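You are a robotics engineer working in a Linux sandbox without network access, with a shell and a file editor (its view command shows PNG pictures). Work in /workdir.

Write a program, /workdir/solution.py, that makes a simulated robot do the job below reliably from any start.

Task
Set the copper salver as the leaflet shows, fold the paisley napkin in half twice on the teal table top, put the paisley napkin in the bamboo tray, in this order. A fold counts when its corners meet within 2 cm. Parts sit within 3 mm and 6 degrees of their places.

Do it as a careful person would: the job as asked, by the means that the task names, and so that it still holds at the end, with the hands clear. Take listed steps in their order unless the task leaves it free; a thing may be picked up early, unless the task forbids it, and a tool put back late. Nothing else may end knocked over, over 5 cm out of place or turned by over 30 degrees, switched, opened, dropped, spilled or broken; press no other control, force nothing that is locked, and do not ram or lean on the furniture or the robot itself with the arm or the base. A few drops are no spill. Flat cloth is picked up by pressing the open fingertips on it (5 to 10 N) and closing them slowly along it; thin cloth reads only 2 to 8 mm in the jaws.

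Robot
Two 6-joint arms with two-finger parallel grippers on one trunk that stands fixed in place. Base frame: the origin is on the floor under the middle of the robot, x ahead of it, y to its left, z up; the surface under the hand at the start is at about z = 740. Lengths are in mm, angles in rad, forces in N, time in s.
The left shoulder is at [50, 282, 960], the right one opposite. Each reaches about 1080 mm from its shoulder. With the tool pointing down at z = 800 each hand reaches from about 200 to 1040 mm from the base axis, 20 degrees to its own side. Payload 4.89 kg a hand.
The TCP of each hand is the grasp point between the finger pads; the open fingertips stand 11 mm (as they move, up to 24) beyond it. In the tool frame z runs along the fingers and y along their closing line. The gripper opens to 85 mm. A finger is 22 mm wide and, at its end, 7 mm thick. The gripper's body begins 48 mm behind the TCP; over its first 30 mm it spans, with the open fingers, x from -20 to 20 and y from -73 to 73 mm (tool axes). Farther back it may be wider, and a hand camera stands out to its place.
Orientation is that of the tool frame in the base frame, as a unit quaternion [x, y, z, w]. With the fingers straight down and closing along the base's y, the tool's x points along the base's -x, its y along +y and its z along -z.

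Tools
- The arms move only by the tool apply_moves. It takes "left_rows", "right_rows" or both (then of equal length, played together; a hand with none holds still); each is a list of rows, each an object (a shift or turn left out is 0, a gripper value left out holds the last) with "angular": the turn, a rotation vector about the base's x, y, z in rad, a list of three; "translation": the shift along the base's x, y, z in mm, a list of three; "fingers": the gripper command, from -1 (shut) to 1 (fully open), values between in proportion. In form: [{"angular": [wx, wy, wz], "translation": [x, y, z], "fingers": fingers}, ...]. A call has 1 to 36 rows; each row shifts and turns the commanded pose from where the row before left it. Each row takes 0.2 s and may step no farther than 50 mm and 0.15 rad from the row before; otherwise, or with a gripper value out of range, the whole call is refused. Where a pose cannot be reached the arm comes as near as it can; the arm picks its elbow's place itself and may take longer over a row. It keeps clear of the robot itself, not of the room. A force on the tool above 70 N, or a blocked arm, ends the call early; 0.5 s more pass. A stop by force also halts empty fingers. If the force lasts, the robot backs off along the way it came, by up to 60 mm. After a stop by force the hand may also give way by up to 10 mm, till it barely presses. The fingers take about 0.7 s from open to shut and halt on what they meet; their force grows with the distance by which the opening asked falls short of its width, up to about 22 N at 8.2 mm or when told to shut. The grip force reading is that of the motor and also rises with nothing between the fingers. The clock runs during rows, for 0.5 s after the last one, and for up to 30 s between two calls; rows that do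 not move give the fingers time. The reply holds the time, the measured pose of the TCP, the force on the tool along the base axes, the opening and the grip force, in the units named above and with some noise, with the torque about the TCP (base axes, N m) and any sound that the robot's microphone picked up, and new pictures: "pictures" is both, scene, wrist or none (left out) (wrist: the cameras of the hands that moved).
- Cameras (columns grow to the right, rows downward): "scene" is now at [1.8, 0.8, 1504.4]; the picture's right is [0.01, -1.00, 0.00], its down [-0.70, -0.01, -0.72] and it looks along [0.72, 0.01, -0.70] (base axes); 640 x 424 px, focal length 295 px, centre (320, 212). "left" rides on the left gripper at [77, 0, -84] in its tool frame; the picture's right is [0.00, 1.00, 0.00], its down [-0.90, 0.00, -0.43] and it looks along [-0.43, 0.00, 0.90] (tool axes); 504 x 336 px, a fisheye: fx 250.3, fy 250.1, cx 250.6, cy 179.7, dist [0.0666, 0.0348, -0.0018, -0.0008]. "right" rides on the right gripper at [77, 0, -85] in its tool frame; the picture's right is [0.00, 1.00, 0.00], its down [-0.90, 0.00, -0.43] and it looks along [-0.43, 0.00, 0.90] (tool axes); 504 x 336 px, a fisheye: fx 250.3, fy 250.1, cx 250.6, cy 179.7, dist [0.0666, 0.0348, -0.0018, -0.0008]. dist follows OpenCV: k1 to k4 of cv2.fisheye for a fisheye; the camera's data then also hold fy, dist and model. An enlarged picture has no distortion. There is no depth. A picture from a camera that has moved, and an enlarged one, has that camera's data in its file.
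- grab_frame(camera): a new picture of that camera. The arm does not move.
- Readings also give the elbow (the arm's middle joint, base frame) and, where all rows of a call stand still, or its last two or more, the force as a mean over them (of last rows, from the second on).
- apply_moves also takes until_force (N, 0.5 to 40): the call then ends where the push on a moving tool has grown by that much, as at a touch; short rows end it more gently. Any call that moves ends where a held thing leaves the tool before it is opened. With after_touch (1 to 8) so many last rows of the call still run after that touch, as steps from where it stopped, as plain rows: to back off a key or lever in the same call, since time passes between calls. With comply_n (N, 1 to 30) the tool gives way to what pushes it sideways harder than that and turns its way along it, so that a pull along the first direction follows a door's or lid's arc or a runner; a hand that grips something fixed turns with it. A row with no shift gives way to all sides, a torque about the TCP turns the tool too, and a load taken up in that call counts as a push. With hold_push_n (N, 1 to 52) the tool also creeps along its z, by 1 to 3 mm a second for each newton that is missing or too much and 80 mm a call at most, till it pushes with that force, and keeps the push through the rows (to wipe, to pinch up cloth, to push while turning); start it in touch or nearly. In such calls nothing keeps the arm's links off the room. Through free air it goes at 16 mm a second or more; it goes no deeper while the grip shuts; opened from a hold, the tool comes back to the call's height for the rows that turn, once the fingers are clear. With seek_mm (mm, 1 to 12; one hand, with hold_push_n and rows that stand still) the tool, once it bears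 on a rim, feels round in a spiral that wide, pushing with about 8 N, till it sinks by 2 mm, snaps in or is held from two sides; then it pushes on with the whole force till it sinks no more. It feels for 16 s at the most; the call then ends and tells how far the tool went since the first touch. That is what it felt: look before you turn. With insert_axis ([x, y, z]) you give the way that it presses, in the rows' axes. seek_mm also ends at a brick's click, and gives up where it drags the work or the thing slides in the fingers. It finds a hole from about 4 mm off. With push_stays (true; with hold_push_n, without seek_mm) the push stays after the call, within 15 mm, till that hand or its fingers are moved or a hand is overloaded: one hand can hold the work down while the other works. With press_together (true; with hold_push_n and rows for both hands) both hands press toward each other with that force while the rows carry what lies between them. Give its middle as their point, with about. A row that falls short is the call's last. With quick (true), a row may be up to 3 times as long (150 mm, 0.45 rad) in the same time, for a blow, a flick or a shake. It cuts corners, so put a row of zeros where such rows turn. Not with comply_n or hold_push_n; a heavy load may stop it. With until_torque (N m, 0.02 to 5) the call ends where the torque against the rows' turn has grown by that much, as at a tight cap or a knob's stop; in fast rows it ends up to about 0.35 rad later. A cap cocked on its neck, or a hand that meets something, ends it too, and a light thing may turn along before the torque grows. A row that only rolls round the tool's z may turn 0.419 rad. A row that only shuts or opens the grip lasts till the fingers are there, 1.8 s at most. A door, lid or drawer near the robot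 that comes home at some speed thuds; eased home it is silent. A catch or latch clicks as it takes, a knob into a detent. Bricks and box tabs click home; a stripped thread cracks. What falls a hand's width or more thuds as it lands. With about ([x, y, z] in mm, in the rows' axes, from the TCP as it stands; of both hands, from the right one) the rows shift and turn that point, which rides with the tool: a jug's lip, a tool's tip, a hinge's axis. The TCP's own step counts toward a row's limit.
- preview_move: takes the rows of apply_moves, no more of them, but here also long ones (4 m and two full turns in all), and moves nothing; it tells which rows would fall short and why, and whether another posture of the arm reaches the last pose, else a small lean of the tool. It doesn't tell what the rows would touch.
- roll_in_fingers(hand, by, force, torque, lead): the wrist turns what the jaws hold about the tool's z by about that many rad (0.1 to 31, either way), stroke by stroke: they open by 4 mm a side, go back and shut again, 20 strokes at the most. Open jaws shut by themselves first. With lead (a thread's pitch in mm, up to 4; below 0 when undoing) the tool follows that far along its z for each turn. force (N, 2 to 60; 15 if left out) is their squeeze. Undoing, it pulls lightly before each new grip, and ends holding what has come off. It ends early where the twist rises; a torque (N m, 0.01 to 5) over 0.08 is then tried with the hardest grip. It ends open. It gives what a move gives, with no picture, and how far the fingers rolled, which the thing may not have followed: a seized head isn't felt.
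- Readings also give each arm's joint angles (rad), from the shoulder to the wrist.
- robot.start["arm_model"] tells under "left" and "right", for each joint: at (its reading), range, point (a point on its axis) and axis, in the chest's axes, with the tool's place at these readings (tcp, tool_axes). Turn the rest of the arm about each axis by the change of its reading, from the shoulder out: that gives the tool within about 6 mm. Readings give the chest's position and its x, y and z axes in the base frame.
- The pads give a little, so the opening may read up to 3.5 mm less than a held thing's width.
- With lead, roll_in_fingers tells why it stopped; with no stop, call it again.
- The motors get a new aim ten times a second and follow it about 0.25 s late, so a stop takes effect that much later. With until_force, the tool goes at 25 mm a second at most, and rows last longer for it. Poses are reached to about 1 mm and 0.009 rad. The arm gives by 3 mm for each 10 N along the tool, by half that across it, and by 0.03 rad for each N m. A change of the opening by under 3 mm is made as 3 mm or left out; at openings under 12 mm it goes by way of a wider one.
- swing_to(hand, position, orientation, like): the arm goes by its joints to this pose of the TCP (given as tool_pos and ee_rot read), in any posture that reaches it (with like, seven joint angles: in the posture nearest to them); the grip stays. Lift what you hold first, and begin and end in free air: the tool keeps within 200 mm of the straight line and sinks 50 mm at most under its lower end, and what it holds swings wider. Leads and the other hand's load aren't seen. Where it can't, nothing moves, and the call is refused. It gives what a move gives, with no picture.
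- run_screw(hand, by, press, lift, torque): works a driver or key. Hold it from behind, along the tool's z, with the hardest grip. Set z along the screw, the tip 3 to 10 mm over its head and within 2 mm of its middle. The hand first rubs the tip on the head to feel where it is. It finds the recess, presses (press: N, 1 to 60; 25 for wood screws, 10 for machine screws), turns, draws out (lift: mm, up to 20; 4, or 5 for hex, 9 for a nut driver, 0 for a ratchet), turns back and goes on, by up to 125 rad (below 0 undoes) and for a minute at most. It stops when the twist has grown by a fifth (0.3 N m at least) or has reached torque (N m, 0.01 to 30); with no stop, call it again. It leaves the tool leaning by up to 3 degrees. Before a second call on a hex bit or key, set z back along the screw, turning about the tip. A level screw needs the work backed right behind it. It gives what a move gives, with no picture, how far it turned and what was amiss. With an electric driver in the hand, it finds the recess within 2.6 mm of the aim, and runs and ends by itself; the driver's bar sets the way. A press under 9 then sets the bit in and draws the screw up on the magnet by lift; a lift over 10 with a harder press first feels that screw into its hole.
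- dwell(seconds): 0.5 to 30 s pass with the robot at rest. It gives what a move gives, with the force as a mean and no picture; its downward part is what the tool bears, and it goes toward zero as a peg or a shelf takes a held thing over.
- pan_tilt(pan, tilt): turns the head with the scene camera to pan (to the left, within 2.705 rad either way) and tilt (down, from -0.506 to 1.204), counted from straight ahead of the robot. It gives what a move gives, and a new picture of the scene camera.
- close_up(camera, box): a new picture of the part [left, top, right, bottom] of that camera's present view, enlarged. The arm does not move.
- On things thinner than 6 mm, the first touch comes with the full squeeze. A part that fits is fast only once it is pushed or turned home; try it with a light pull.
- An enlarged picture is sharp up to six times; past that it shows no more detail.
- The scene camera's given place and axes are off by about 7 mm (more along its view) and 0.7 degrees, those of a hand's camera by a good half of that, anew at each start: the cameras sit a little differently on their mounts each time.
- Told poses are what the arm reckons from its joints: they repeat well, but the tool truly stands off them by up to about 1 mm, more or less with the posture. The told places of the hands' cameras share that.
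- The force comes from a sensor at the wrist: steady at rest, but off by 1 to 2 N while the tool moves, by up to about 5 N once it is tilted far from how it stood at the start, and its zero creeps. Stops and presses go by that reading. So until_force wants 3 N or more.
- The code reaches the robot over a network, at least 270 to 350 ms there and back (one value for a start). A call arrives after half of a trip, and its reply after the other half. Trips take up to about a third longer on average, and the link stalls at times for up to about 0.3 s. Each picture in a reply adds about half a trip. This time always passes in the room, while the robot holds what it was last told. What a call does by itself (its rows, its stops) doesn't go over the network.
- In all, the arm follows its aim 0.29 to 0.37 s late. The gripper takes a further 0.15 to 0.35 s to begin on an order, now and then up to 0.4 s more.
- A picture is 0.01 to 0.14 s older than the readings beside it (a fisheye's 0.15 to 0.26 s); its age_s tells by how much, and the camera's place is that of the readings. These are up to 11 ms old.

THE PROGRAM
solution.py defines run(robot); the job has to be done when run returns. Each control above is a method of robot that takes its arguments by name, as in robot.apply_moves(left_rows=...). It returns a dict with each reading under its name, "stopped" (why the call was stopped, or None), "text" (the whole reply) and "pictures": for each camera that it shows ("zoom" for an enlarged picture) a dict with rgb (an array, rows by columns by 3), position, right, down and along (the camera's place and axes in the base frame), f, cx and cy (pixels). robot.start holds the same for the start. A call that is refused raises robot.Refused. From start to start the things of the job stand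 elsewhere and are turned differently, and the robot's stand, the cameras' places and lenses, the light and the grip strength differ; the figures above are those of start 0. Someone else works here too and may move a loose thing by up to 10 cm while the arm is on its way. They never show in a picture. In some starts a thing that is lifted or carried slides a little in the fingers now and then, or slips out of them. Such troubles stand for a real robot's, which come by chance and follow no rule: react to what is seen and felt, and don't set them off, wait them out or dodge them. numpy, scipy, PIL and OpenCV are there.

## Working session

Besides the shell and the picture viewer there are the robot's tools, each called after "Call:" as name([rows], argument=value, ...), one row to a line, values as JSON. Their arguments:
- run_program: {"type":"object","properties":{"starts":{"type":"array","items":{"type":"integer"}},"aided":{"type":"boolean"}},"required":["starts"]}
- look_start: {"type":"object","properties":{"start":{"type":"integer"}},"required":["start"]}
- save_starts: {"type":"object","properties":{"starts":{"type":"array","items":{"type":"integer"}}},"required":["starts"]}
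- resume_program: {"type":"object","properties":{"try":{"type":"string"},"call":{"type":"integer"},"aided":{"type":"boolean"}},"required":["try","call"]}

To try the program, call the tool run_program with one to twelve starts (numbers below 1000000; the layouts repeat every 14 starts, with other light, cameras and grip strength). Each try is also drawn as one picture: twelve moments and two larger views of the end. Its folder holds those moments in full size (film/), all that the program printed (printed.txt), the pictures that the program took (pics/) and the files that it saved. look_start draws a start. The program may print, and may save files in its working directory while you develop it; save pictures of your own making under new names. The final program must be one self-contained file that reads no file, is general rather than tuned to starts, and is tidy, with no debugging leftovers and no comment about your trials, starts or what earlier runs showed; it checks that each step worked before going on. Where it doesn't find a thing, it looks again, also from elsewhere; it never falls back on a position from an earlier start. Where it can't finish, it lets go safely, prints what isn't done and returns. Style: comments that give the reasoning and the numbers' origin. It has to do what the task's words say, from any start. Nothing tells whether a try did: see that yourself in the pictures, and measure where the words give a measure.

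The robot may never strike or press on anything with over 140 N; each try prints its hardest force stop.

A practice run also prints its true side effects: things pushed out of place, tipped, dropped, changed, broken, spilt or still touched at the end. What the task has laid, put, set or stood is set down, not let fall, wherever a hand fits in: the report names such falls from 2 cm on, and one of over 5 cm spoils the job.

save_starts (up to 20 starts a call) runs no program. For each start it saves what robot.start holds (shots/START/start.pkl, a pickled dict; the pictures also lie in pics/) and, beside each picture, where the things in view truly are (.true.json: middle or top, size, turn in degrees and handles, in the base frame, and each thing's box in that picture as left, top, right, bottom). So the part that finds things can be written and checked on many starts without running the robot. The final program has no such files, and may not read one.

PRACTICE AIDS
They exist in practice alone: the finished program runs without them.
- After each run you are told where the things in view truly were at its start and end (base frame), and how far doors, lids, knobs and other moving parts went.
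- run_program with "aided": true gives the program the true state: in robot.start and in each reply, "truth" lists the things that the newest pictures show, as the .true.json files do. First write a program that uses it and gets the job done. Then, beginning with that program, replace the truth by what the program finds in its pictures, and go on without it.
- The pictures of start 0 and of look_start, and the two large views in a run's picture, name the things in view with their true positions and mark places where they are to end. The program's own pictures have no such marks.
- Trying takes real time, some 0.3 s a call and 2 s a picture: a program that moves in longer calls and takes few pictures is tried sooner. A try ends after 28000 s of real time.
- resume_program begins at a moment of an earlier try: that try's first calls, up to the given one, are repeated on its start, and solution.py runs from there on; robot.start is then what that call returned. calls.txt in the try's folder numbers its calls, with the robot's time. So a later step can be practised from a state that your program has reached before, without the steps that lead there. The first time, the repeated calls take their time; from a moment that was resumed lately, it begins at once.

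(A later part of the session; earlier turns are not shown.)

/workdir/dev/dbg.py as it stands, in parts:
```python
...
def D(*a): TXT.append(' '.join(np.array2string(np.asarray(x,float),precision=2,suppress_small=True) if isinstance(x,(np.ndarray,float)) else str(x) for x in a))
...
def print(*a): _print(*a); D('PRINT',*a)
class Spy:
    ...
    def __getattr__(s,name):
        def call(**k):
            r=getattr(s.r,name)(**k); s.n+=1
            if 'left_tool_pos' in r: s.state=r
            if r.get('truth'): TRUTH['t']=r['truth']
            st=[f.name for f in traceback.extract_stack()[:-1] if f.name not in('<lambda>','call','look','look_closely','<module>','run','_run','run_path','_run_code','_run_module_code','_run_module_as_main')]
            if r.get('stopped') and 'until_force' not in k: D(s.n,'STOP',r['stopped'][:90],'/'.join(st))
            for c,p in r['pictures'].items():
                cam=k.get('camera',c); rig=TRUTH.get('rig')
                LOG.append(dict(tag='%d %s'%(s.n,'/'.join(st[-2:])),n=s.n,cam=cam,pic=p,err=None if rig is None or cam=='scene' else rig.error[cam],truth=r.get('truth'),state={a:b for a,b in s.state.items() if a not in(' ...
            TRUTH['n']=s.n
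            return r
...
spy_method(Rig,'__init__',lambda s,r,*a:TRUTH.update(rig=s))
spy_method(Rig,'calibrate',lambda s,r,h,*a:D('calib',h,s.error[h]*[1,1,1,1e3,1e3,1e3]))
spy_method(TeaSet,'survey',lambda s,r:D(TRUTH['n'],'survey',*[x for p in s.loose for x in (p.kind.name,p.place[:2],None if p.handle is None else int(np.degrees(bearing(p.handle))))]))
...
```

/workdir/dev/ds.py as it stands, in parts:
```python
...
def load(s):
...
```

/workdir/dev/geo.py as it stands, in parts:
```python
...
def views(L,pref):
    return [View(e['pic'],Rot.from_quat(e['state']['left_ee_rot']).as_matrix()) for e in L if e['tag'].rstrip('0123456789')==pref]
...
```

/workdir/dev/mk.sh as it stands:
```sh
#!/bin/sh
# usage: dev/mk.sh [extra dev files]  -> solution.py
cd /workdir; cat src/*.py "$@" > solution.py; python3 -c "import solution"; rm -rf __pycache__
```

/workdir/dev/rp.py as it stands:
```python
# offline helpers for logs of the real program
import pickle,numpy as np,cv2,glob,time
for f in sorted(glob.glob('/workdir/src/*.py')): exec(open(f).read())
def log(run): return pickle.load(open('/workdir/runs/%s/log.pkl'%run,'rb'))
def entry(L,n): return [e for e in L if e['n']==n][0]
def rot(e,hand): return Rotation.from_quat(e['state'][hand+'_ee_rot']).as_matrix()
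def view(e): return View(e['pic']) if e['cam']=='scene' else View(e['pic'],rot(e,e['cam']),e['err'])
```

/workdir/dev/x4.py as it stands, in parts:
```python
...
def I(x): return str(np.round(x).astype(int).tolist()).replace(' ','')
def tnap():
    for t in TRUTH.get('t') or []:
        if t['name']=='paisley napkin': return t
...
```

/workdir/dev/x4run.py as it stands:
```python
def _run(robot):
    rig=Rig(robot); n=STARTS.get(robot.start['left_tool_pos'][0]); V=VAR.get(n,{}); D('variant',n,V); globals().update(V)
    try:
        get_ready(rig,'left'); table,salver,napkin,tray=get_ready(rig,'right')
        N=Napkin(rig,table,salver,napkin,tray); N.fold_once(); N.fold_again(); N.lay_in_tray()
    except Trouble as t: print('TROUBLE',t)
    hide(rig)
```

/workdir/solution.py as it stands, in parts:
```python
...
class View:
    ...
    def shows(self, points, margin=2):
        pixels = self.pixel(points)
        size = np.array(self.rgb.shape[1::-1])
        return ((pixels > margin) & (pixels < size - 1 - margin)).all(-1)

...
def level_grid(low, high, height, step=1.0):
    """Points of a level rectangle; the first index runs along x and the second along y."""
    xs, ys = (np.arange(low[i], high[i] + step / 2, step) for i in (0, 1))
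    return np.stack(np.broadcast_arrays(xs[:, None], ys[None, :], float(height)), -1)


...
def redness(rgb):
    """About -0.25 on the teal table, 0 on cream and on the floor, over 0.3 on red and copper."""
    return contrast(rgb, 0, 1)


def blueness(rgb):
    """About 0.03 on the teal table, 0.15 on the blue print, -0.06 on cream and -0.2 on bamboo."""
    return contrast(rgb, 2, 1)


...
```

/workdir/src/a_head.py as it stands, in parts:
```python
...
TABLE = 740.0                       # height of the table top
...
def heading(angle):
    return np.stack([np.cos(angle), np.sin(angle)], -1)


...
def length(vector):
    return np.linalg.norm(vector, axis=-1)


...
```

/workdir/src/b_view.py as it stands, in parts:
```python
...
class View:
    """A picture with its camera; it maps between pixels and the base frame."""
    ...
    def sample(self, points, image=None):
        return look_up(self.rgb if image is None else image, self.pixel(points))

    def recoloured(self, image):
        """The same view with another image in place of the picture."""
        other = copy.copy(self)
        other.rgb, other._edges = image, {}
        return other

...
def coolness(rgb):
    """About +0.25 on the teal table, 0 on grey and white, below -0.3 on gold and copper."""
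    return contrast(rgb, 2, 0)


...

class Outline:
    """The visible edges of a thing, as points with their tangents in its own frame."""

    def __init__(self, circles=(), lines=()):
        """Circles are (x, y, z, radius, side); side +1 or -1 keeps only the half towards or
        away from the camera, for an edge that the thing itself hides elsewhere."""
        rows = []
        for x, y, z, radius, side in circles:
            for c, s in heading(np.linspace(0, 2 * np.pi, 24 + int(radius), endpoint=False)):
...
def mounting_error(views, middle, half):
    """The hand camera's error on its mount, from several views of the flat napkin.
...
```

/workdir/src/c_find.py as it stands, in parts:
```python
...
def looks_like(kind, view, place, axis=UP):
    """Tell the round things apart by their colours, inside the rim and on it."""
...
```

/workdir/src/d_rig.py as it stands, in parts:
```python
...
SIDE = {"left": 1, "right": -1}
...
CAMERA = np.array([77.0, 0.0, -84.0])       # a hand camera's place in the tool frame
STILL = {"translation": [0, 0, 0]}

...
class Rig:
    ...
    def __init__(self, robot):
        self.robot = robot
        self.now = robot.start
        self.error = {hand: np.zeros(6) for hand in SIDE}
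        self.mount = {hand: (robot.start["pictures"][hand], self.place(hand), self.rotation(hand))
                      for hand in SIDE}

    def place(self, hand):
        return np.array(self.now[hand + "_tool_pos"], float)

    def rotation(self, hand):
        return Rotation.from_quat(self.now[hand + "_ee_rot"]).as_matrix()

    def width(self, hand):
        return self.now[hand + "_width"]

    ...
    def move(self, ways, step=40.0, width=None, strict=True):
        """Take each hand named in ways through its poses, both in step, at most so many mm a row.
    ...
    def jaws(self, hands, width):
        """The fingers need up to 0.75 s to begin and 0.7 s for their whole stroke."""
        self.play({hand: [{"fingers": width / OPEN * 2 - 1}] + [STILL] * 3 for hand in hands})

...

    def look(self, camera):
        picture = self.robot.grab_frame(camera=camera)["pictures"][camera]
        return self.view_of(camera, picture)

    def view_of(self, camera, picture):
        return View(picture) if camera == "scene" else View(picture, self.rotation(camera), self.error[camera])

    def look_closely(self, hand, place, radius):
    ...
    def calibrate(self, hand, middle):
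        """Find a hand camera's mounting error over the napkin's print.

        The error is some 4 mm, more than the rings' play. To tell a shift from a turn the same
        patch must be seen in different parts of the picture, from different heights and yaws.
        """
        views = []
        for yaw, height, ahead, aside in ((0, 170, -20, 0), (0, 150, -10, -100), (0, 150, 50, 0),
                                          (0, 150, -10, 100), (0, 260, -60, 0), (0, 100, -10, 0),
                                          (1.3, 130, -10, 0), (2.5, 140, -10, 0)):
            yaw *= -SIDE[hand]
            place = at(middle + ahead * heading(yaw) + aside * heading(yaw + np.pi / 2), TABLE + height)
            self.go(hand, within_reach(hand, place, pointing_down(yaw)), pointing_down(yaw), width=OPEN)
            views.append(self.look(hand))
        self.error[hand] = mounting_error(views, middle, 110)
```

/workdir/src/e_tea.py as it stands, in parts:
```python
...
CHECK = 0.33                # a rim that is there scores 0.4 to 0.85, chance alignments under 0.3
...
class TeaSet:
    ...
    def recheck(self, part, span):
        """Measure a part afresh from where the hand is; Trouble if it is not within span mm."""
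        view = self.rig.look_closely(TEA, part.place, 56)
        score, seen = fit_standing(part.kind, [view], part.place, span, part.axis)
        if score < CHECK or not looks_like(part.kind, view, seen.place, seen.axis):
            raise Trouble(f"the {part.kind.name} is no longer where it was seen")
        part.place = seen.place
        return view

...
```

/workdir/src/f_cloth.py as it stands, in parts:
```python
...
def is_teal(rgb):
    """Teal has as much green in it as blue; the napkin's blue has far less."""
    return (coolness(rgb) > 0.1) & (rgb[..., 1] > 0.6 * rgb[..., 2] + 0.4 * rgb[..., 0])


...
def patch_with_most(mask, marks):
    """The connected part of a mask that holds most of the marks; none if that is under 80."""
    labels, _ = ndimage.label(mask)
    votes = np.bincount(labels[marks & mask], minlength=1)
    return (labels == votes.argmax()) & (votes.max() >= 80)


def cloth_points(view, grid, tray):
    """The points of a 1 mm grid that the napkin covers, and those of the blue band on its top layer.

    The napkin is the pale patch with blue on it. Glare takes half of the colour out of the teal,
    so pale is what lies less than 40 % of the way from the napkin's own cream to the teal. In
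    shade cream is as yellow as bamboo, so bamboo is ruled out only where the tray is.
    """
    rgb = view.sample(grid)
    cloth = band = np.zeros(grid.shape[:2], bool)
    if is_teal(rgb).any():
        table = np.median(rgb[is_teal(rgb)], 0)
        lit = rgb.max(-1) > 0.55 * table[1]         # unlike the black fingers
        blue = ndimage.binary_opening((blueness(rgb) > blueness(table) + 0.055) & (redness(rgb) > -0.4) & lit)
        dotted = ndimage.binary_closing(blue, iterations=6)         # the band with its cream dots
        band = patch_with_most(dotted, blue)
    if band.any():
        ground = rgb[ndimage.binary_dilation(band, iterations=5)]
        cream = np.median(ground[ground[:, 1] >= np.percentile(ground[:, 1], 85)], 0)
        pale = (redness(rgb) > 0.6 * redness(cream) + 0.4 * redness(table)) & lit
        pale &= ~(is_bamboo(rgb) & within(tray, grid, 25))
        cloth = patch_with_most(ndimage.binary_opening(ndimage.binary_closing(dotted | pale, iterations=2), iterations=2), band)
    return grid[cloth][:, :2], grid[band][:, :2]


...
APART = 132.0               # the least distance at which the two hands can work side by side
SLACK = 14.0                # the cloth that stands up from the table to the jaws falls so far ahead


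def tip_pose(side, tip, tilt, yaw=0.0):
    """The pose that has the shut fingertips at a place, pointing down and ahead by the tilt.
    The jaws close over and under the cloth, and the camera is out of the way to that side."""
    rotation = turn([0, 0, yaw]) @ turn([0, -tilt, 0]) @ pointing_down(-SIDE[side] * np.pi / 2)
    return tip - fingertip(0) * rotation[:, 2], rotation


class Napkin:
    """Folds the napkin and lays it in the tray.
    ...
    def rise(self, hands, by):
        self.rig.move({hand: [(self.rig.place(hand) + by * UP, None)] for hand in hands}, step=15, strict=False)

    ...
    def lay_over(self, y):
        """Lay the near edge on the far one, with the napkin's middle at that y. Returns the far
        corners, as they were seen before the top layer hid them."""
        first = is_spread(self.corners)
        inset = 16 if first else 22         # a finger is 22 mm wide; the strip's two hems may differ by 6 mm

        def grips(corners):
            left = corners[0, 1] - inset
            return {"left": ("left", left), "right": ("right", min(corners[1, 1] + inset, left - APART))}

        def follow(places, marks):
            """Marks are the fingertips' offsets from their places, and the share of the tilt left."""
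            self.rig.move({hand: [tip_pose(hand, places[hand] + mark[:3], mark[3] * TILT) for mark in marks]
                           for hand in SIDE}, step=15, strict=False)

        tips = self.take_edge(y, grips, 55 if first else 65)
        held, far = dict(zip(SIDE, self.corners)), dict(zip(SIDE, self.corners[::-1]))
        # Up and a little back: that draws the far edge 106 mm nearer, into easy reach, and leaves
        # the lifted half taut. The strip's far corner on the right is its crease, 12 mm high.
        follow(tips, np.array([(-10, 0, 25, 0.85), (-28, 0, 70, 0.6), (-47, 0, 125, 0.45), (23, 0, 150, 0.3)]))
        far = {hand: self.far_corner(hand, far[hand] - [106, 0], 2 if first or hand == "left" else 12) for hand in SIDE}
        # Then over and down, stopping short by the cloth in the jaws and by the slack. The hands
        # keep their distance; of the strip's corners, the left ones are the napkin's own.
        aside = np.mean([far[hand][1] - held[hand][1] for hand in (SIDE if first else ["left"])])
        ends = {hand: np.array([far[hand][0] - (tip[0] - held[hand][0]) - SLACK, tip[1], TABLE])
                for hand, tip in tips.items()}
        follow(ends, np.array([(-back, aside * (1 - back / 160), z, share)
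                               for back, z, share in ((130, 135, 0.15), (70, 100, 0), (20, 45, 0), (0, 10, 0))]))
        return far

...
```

```bash
cd /workdir; cat > /tmp/a.py <<'EOF'
exec(open('/workdir/dev/rp.py').read())
ims=[]
L=log('027_start19')
for n in (56,58,61):
    e=entry(L,n); v=view(e); p=np.array([636.5,199.7,750])
    def ring(radii):
        spots = heading(np.linspace(0, 2 * np.pi, 48, endpoint=False))[:, None] * np.array(radii)[:, None]
        return coolness(v.sample(p + np.concatenate([spots,spots[...,:1]*0],-1)))
    print(n,np.percentile(ring(np.arange(3,24,2)),[15,50,85]),np.median(ring(29-np.array([.5,1,1.5])).max(-1)))
    ims.append(cv2.resize(v.rgb[...,::-1],(400,400)))
for s,n in ((14,232),(15,276),(20,244)):
    L=log('027_start%d'%s); e=entry(L,n); v=view(e); ims.append(cv2.resize(v.rgb[...,::-1],(400,400))); print(v.rgb.shape)
cv2.imwrite('/workdir/m0.png',np.vstack([np.hstack(ims[:3]),np.hstack(ims[3:])]))
EOF
python3 /tmp/a.py
```

```text
56 [0.1356707  0.20760746 0.30249301] 0.18565252
58 [0.17690572 0.27715746 0.60226115] 0.15294495
61 [0.11322279 0.57991335 0.76270129] 0.11590038
(504, 504, 3)
(504, 504, 3)
(504, 504, 3)
```

View /workdir/m0.png

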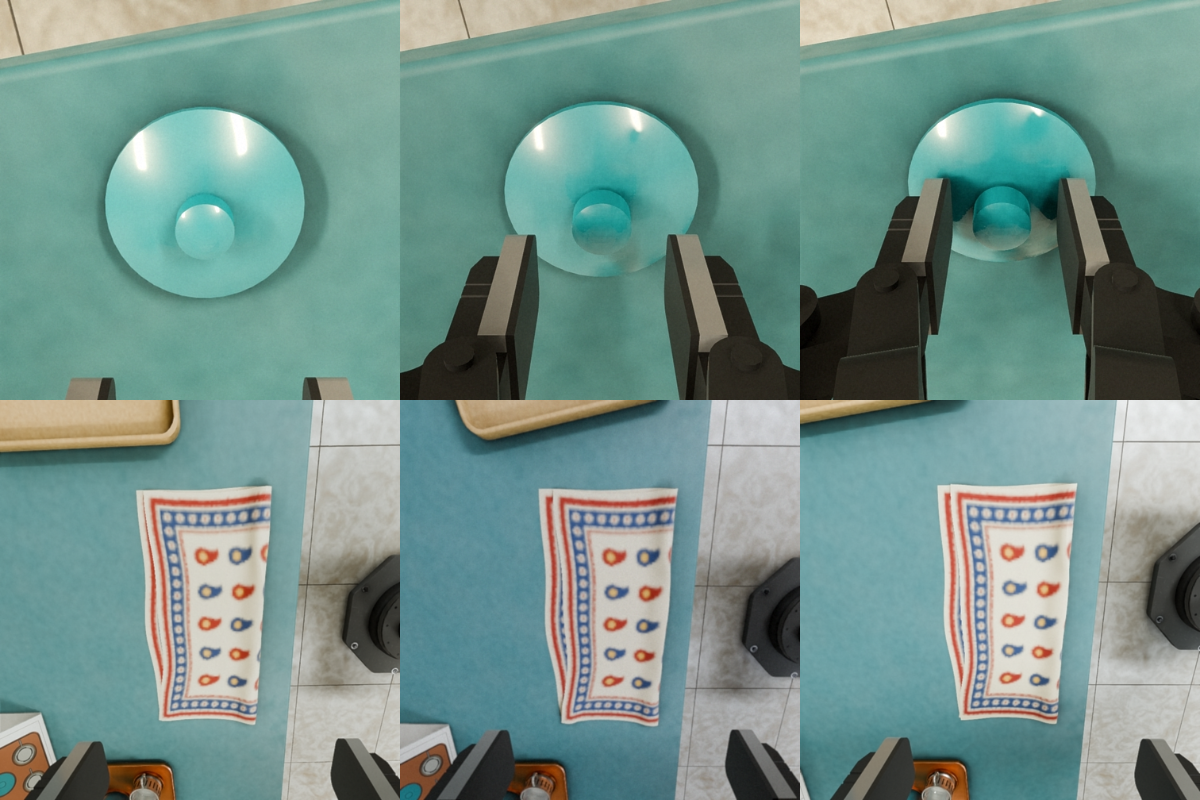

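```bash
cd /workdir; cat > /tmp/a.py <<'EOF'
exec(open('/workdir/dev/rp.py').read())
import os
np.set_printoptions(precision=2,suppress=True,linewidth=200)
def tn(e):
    for t in e['truth'] or []:
        if t['name']=='paisley napkin': return t
for d in sorted(glob.glob('/workdir/runs/02[5-7]_start*')):
    L=log(os.path.basename(d))
    c=[e for e in L if 'calibrate' in e['tag']]
    out=[]
    for cam in ('left','right'):
        es=[e for e in c if e['cam']==cam]
        if not es: continue
        t=tn(es[0]); mid=np.array(t['own_corners']).mean(0)[:2]
        v=view(es[4]); g=level_grid(mid-130,mid+130,741,2); rgb=v.sample(g)[v.shows(g)]
        cream=np.median(rgb[rgb[:,1]>=np.percentile(rgb[:,1],70)],0)
        allp=np.vstack([view(e).rgb[::4,::4].reshape(-1,3) for e in es]).astype(float); teal=np.median(allp[(redness(allp)<-0.1)&(blueness(allp)<0.1)&(allp[:,1]>50)],0)
        b=teal*cream[1]/cream
        out.append('%s cream %3d %.2f %.2f teal %3d %5.2f %5.2f bal %5.2f %5.2f'%(cam[0],cream[1],cream[0]/cream[1],cream[2]/cream[1],teal[1],redness(teal),blueness(teal),redness(b),blueness(b)))
    print(d[-11:].ljust(11),' | '.join(out))
EOF
python3 /tmp/a.py; for d in runs/02[5-7]_start*; do echo $d $(grep -m1 variant $d/dbg.txt) $(grep -m1 -A0 'd03' $d/dbg.txt); done; grep -n "SLACK" runs/026_start1/solution.py runs/025_start5/solution.py
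```

```text
/025_start0 l cream 179 1.05 0.89 teal 105 -0.27  0.02 bal -0.29  0.07 | r cream 191 1.10 0.90 teal 129 -0.18  0.01 bal -0.23  0.06
/025_start3 l cream 210 1.04 0.91 teal 136 -0.21 -0.01 bal -0.23  0.04 | r cream 208 1.02 0.92 teal 121 -0.23  0.00 bal -0.24  0.04
/025_start5 l cream 189 1.04 0.92 teal 113 -0.26  0.02 bal -0.28  0.07 | r cream 185 1.06 0.91 teal 112 -0.26  0.02 bal -0.28  0.06
/025_start8 l cream 167 1.07 0.90 teal 106 -0.24  0.02 bal -0.27  0.07 | r cream 180 1.06 0.93 teal 124 -0.19  0.02 bal -0.21  0.06
/026_start1 l cream 202 1.09 0.88 teal 129 -0.23  0.00 bal -0.27  0.06 | r cream 229 1.06 0.93 teal 149 -0.20  0.01 bal -0.23  0.05
026_start10 l cream 199 1.06 0.91 teal 119 -0.22  0.00 bal -0.25  0.05 | r cream 177 1.01 0.94 teal 114 -0.23  0.02 bal -0.24  0.06
026_start13 l cream 194 1.06 0.89 teal 113 -0.22 -0.01 bal -0.24  0.04 | r cream 210 1.12 0.87 teal 130 -0.16 -0.03 bal -0.22  0.04
/026_start2 l cream 192 1.06 0.90 teal 107 -0.24  0.00 bal -0.26  0.05 | r cream 192 1.07 0.90 teal 120 -0.19 -0.01 bal -0.22  0.04
/026_start4 l cream 184 1.06 0.89 teal 103 -0.26  0.01 bal -0.28  0.06 | r cream 189 1.06 0.91 teal 118 -0.21  0.01 bal -0.23  0.05
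/026_start9 l cream 130 1.04 0.88 teal  81 -0.30  0.02 bal -0.32  0.08 | r cream 176 1.06 0.90 teal 112 -0.23  0.01 bal -0.26  0.06
027_start14 l cream 177 1.05 0.88 teal 104 -0.25 -0.01 bal -0.27  0.05 | r cream 203 1.02 0.91 teal 124 -0.21 -0.00 bal -0.22  0.04
027_start15 l cream 170 1.08 0.88 teal  98 -0.28  0.02 bal -0.31  0.08 | r cream 200 1.03 0.94 teal 110 -0.27  0.04 bal -0.28  0.07
027_start16 l cream 170 1.05 0.91 teal 101 -0.28  0.02 bal -0.30  0.07 | r cream 172 1.02 0.92 teal 108 -0.23  0.02 bal -0.24  0.06
027_start17 l cream 194 1.03 0.92 teal 117 -0.23  0.01 bal -0.24  0.05 | r cream 194 1.05 0.90 teal 117 -0.23  0.01 bal -0.25  0.06
027_start18 l cream 199 1.05 0.90 teal 122 -0.25  0.01 bal -0.27  0.06 | r cream 172 1.06 0.92 teal 114 -0.19  0.00 bal -0.22  0.04
027_start19 l cream 212 1.09 0.83 teal 117 -0.23 -0.05 bal -0.27  0.04
027_start20 l cream 206 1.04 0.89 teal 130 -0.26 -0.00 bal -0.28  0.05 | r cream 196 1.02 0.93 teal 125 -0.23  0.01 bal -0.24  0.05
runs/025_start0 variant 0 {} d03 [4,-1] d12 [-6,2]
runs/025_start3 variant 3 {} d03 [0,-3] d12 [-2,6]
runs/025_start5 variant 5 {} d03 [5,-6] d12 [0,2]
runs/025_start8 variant 8 {}
runs/026_start1 variant 1 {}
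runs/026_start10 variant 10 {} d03 [0,-2] d12 [-8,1]
runs/026_start13 variant 13 {'ROUND': 1}
runs/026_start2 variant 2 {'ROUND': 0}
runs/026_start4 variant 4 {} d03 [-4,0] d12 [-9,3]
runs/026_start9 variant 9 {'ROUND': 0} d03 [10,-6] d12 [-7,2]
runs/027_start14 d03 [5,-2] d12 [-10,0]
runs/027_start15 d03 [-1,-5] d12 [-19,1]
runs/027_start16 d03 [5,-5] d12 [-11,1]
runs/027_start17 d03 [4,-4] d12 [-16,-1]
runs/027_start18 d03 [-1,0] d12 [-13,0]
runs/027_start19
runs/027_start20 d03 [3,-6] d12 [-17,-1]
runs/026_start1/solution.py:1228:SLACK = [{"left": 17, "right": 12}, {"left": 13, "right": 15}]
runs/026_start1/solution.py:1408:        ends = {hand: tips[hand] + [far[hand][0] - 2 * tips[hand][0] + held[hand][0] - SLACK[number][hand], 0, 1] for hand in SIDE}
runs/025_start5/solution.py:1214:SLACK = [13.5, 6.5]
runs/025_start5/solution.py:1393:            ends = {hand: np.array([far[hand][0] - (tips[hand][0] - held[hand][0]) - SLACK[number], tips[hand][1], TABLE]) for hand in SIDE}
```

```bash
cd /workdir; sed -n '236,244p' runs/027_start20/calls.txt | cut -c1-260; for d in runs/02[4-6]_start*; do echo == $d; grep -E -B1 -A4 'scoop' $d/dbg.txt | grep -v -e ^tray -e ^brink | cut -c1-170 | head -7; done 2>/dev/null | head -90
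```

```text
236 462.8 s apply_moves
237 467.3 s apply_moves
238 467.7 s close_up
239 468.2 s close_up
240 472.7 s apply_moves
241 475.3 s apply_moves
242 477.5 s apply_moves
243 481.9 s apply_moves
244 482.2 s close_up
== runs/024_start0
== runs/024_start3
== runs/024_start5
== runs/024_start8
== runs/025_start0
47 seen [[-25,6],[-22,-339],[320,-342],[317,2]] T [[-24,4],[-20,-339],[320,-342],[316,2]] top 2
51 scoop True [-10,-323] [2.0, 1.7]
54 far [[208,2],[211,-342]] T [[12,4],[14,-338],[212,-342],[208,2]] tcp [[11,-10],[11,-323]] [1.7, 1.7]
57 far [[207,2],[211,-342]] T [[154,2],[160,-340],[212,-342],[208,2]] tcp [[154,-12],[160,-325]] [1.7, 1.7]
62 seen [[38,5],[43,-347],[211,-340],[204,3]] T [[206,1],[206,-339],[212,-341],[202,2]] top 18
   d03 [4,-1] d12 [-6,2]
--
== runs/025_start3
49 seen [[-28,212],[-24,-130],[318,-131],[314,212]] T [[-27,211],[-21,-131],[318,-133],[312,211]] top 3
53 scoop True [196,-114] [10.0, 2.4]
56 far [[203,209],[209,-133]] T [[17,195],[12,-128],[209,-134],[206,209]] tcp [[12,195],[11,-114]] [10.0, 1.6]
59 far [[203,210],[208,-134]] T [[150,193],[156,-130],[209,-134],[205,209]] tcp [[145,193],[156,-116]] [10.0, 1.6]
64 seen [[42,213],[44,-137],[213,-130],[204,213]] T [[203,207],[209,-127],[211,-133],[203,210]] top 19
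   d03 [0,-3] d12 [-2,6]
--
== runs/025_start5
49 seen [[-27,95],[-21,-249],[321,-246],[315,96]] T [[-28,95],[-22,-248],[318,-249],[312,95]] top 3
53 scoop True [79,-233] [10.0, 2.0]
56 far [[205,95],[215,-246]] T [[18,77],[12,-247],[214,-248],[206,96]] tcp [[12,79],[11,-233]] [10.4, 1.6]
59 far [[204,95],[215,-246]] T [[154,79],[164,-246],[212,-248],[204,96]] tcp [[148,80],[164,-232]] [10.4, 1.6]
64 seen [[47,98],[48,-254],[217,-245],[206,96]] T [[208,90],[214,-245],[214,-247],[202,96]] top 19
   d03 [5,-6] d12 [0,2]
--
== runs/025_start8
49 seen [[-29,51],[-23,-291],[319,-292],[313,50]] T [[-26,50],[-20,-292],[320,-294],[313,50]] top 2
53 scoop True [35,-275] [2.1, 2.1]
56 far [[208,103],[212,-294]] T [[12,43],[13,-290],[214,-295],[207,49]] tcp [[11,34],[12,-275]] [1.5, 1.5]
59 far [[208,103],[211,-294]] T [[150,66],[159,-268],[212,-295],[207,49]] tcp [[149,57],[159,-253]] [1.5, 1.5]
PRINT TROUBLE the napkin was not found in the shape that it should have
== runs/026_start1
== runs/026_start10
47 seen [[-25,206],[-20,-136],[322,-136],[317,206]] T [[-24,207],[-17,-136],[323,-137],[316,207]] top 2
51 scoop True [190,-120] [1.9, 1.5]
53 far l [209,205] exp [-2,-1] 1.5
54 far r [216,-136] exp [0,0] T [[13,206],[15,-136],[217,-137],[210,207]] 1.5
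59 seen [[45,210],[49,-142],[217,-135],[208,207]] T [[207,205],[209,-135],[217,-136],[207,207]] top 18
   d03 [0,-2] d12 [-8,1]
--
== runs/026_start13
== runs/026_start2
== runs/026_start4
53 seen [[-26,22],[-20,-320],[322,-320],[316,22]] T [[-24,22],[-18,-321],[324,-321],[316,23]] top 2
57 scoop True [6,-304] [2.1, 1.8]
59 far l [211,23] exp [1,0] 1.8
60 far r [220,-319] exp [4,1] T [[12,21],[16,-322],[222,-320],[210,24]] 1.8
65 seen [[46,24],[52,-327],[221,-318],[207,23]] T [[204,22],[212,-317],[222,-320],[208,22]] top 18
   d03 [-4,0] d12 [-9,3]
--
== runs/026_start9
47 seen [[-23,2],[-18,-339],[324,-340],[319,1]] T [[-22,2],[-16,-340],[324,-342],[318,2]] top 2
51 scoop True [-14,-323] [1.6, 1.6]
53 far l [211,1] exp [-2,0] 1.6
54 far r [215,-341] exp [-3,0] T [[12,2],[16,-341],[216,-342],[210,2]] 1.6
59 seen [[52,6],[47,-346],[215,-341],[218,-4]] T [[220,-5],[208,-340],[216,-342],[210,1]] top 19
   d03 [10,-6] d12 [-7,2]
--
```

```bash
cd /workdir; python3 - <<'EOF'
p='src/d_rig.py'; s=open(p).read()
s=s.replace('''        self.error = {hand: np.zeros(6) for hand in SIDE}
''','''        self.error = {hand: np.zeros(6) for hand in SIDE}
        self.gains = {hand: np.ones(3) for hand in SIDE}
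''')
s=s.replace('''        picture = self.robot.grab_frame(camera=camera)["pictures"][camera]
        return self.view_of(camera, picture)

    def view_of(self, camera, picture):
        return View(picture) if camera == "scene" else View(picture, self.rotation(camera), self.error[camera])
''','''        return self.view_of(hand, self.robot.grab_frame(camera=hand)["pictures"][hand])

    def view_of(self, hand, picture):
        balanced = np.clip(picture["rgb"] * self.gains[hand], 0, 255).astype(np.float32)
        return View(picture, self.rotation(hand), self.error[hand]).recoloured(balanced)
''').replace("def look(self, camera):","def look(self, hand):")
s=s.replace('''        """Find a hand camera's mounting error over the napkin's print.
''','''        """Find a hand camera's mounting error and its colour cast over the napkin's print.
''')
s=s.replace('''        self.error[hand] = mounting_error(views, middle, 110)
''','''        self.error[hand] = mounting_error(views, middle, 110)
        cream = ground_colour(views[0].sample(level_grid(middle - 50, middle + 50, TABLE)))
        self.gains[hand] = self.gains[hand] * CREAM * cream[1] / cream
''')
s=s.replace('''STILL = {''','''CREAM = np.array([1.055, 1.0, 0.905])       # the napkin's ground colour, averaged over many cameras
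STILL = {''')
open(p,'w').write(s)
p='src/b_view.py'; s=open(p).read()
s=s.replace('''class Outline:''','''def ground_colour(rgb):
    """The colour that a print is made on: that of the lightest fifth."""
    return np.median(rgb[rgb[..., 1] >= np.percentile(rgb[..., 1], 80)], 0)


class Outline:''')
open(p,'w').write(s)
p='src/f_cloth.py'; s=open(p).read()
s=s.replace('''        ground = rgb[ndimage.binary_dilation(band, iterations=5)]
        cream = np.median(ground[ground[:, 1] >= np.percentile(ground[:, 1], 85)], 0)
''','''        cream = ground_colour(rgb[ndimage.binary_dilation(band, iterations=5)])
''')
open(p,'w').write(s)
p='src/e_tea.py'; s=open(p).read()
s=s.replace('''        if score < CHECK or not looks_like(part.kind, view, seen.place, seen.axis):
''','''        # Close by, the fingers and their mirror image spoil the colours; a clear rim is proof enough.
        if score < (CHECK if looks_like(part.kind, view, seen.place, seen.axis) else 0.5):
''')
open(p,'w').write(s)
p='dev/dbg.py'; s=open(p).read()
s=s.replace("err=None if rig is None or cam=='scene' else rig.error[cam],","err=None if rig is None or cam=='scene' else rig.error[cam],gains=None if rig is None or cam=='scene' else rig.gains[cam],").replace("cam=k.get('camera',c); rig","cam=k.get('camera',c); rig")
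s=s.replace("D('calib',h,s.error[h]*[1,1,1,1e3,1e3,1e3])","D('calib',h,s.error[h]*[1,1,1,1e3,1e3,1e3],s.gains[h])")
open(p,'w').write(s)
EOF
cat > dev/rp.py <<'EOF'
# offline helpers for logs of the real program
import pickle,numpy as np,cv2,glob,time,os
for f in sorted(glob.glob('/workdir/src/*.py')): exec(open(f).read())
np.set_printoptions(precision=2,suppress=True,linewidth=200)
def thing(e,name):
    for t in e['truth'] or []:
        if t['name']==name: return t
def log(run):
    L=pickle.load(open('/workdir/runs/%s/log.pkl'%os.path.basename(run),'rb'))
    for cam in ('left','right'):      # older logs have no gains
        es=[e for e in L if e['cam']==cam]; c=[e for e in es if 'calibrate' in e['tag']]
        if c and 'gains' not in c[0]:
            mid=np.array(thing(c[0],'paisley napkin')['own_corners']).mean(0)[:2]+[-75,70*SIDE[cam]]
            cr=ground_colour(View(c[0]['pic']).sample(level_grid(mid-50,mid+50,TABLE)))
            for e in es: e['gains']=CREAM*cr[1]/cr
    return L
def entry(L,n): return [e for e in L if e['n']==n][0]
def rot(e,hand): return Rotation.from_quat(e['state'][hand+'_ee_rot']).as_matrix()
def view(e):
    if e['cam']=='scene': return View(e['pic'])
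    return View(e['pic'],rot(e,e['cam']),e['err']).recoloured(np.clip(e['pic']['rgb']*e['gains'],0,255).astype(np.float32))
def sheet(ims,cols,name='m0.png'):
    h=max(i.shape[0] for i in ims); w=max(i.shape[1] for i in ims)
    ims=[np.pad(np.clip(i,0,255).astype(np.uint8)[...,::-1],((0,h-i.shape[0]),(0,w-i.shape[1]),(0,0))) for i in ims]; ims+=[ims[0]*0]*(-len(ims)%cols)
    cv2.imwrite('/workdir/'+name,np.vstack([np.hstack(ims[i:i+cols]) for i in range(0,len(ims),cols)]))
EOF
cat > /tmp/a.py <<'EOF'
exec(open('/workdir/dev/rp.py').read())
ims=[]
for s in (14,15,16,17,18,20):
    L=log('027_start%d'%s); e=[e for e in L if e['cam']=='right'][-1]; v=view(e); print(e['tag'],e['gains'])
    C=np.array(thing(e,'paisley napkin')['own_corners'])[:,:2]; m=C.mean(0)
    g=level_grid(m-[190,190],m+[30,190],742); rgb=v.sample(g)
    table=np.median(rgb[is_teal(rgb)],0); lit=rgb.max(-1)>0.55*table[1]
    raw=(blueness(rgb) > blueness(table) + 0.055) & (redness(rgb) > -0.4) & lit
    blue=ndimage.binary_opening(raw); dotted=ndimage.binary_closing(blue,iterations=6)
    ims+=[rgb,np.dstack([raw,blue,dotted])*255]
sheet(ims,4)
EOF
python3 /tmp/a.py
```

```text
232 g/measure [1.03 1.   0.99]
276 g/measure [1.03 1.   0.96]
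234 g/measure [1.04 1.   0.99]
234 g/measure [1.01 1.   1.  ]
250 g/measure [1.   1.   0.98]
244 g/measure [1.03 1.   0.97]
```

View /workdir/m0.png

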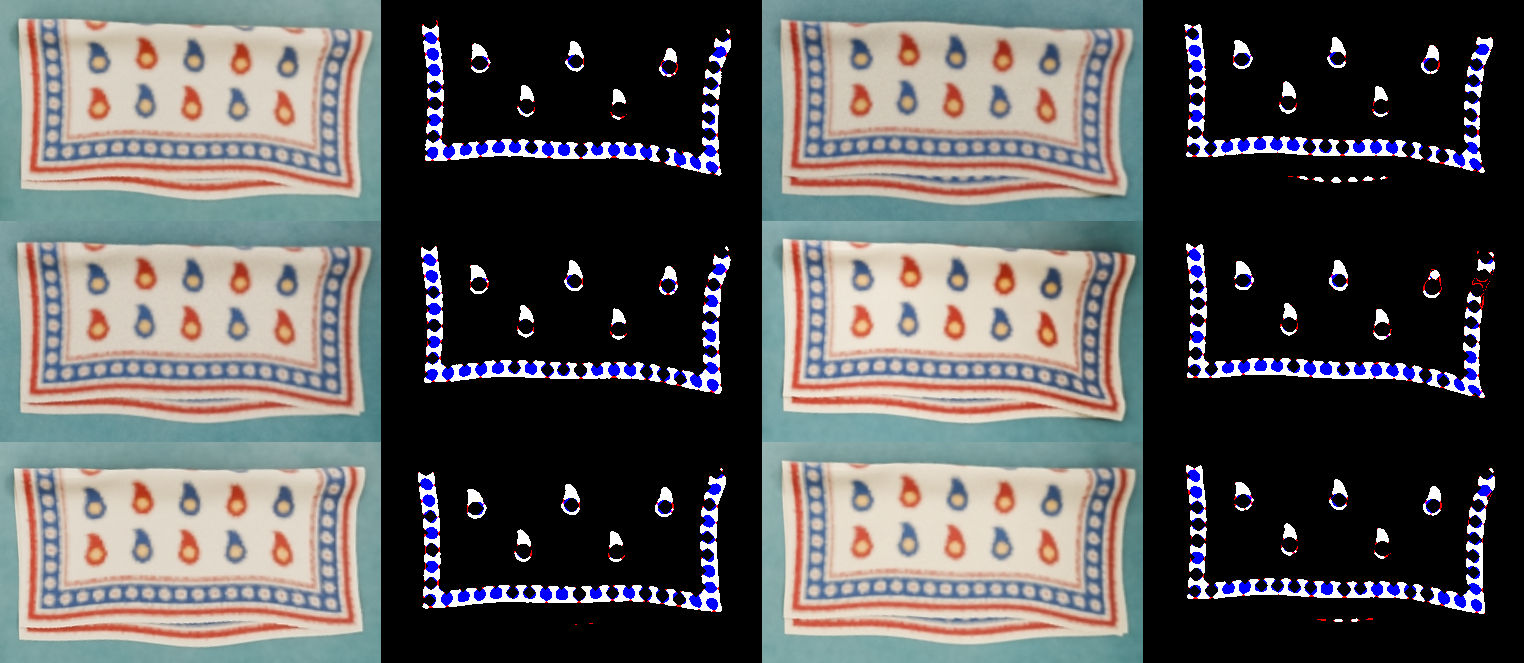

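```bash
cd /workdir; python3 - <<'EOF'
p='src/f_cloth.py'; s=open(p).read()
s=s.replace('''        dotted = ndimage.binary_closing(blue, iterations=6)         # the band with its cream dots
        band = patch_with_most(dotted, blue)
''','''        band = blue & patch_with_most(ndimage.binary_dilation(blue, iterations=6), blue)    # 12 mm bridges its dots
''').replace("binary_closing(dotted | pale, iterations=2)","binary_closing(blue | pale, iterations=3)")
s=s.replace("- SLACK, tip[1], TABLE])","- SLACK[first][hand], tip[1], TABLE])").replace("SLACK = 14.0 ","SLACK = [{'left':14,'right':14}]*2 ")
s=s.replace("((130, 135, 0.15), (70, 100, 0), (20, 45, 0), (0, 10, 0))","LANDING")
s=s.replace("def tip_pose(","LANDING = ((130, 135, 0.15), (70, 100, 0), (20, 45, 0), (0, 10, 0))\ndef tip_pose(")
open(p,'w').write(s)
EOF
python3 - <<'EOF'
import pickle,json,glob
import numpy as np
out={}
for n in range(14):
    t=json.load(open('/workdir/shots/%d/pics/000_scene.true.json'%n)); t=t if isinstance(t,list) else t.get('things',t)
    out[n]=[x for x in t if x['name']=='paisley napkin'][0]['own_corners'][0][:2]
print(out)
open('/workdir/dev/lay.py','w').write('LAYOUTS=%r\ndef layout(robot):\n    t=[x for x in robot.start.get("truth") or [] if x["name"]=="paisley napkin"]\n    return min(LAYOUTS,key=lambda n:length(np.array(LAYOUTS[n])-t[0]["own_corners"][0][:2])) if t else None\n'%out)
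EOF
sed -i 's/n=STARTS.get(robot.start\[.left_tool_pos.\]\[0\])/n=layout(robot)/' dev/x4run.py
cat > dev/var.py <<'EOF'
def S(a,b,c,d): return [{'left':c,'right':d},{'left':a,'right':b}]
OPENING=50; COMB=None
_A=dict(OPENING=22,SLACK=S(5,5,8,8))
_B=dict(OPENING=30,COMB=(15,0,15),SLACK=S(6,6,10,10))
_C=dict(OPENING=50,SLACK=S(16,2,14,14))
_D=dict(OPENING=24,SLACK=S(5,5,8,8),LANDING=((130,135,.15),(70,100,0),(20,45,-.15),(0,10,-.25)))
VAR={n:(_A,_B,_C,_D)[n%4] for n in range(14)}
def _let_go(self,hands):
    rig=self.rig; o=np.array([self.brink,0,740]); fold=len(hands)==2
    def note(tag):
        if not fold: return
        for h in hands: rig.look(h)
        D('  ',tag,I(np.array(tnap()['own_corners'])-o),*([I(rig.place(h)+25*rig.rotation(h)[:,2]-o) for h in hands]+[rig.width(h) for h in hands] if tag=='held' else []))
    note('held'); rig.jaws(hands,OPENING if fold else 50); note('open')
    if COMB and fold: rig.move({h:[(rig.place(h)+COMB,None)] for h in hands},step=5,strict=False)
    self.rise(hands,70)
Napkin.let_go=_let_go
EOF
dev/mk.sh dev/dbg.py dev/lay.py dev/x4.py dev/var.py dev/x4run.py && echo ok
```

```text
{0: [651.0, -4.0], 1: [626.0, -13.0], 2: [644.0, 64.0], 3: [716.0, 190.0], 4: [676.0, 18.0], 5: [676.0, 85.0], 6: [606.0, 102.0], 7: [674.0, 3.0], 8: [664.0, 20.0], 9: [683.0, 11.0], 10: [705.0, 199.0], 11: [630.0, 33.0], 12: [674.0, 9.0], 13: [711.0, 89.0]}
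ok
```

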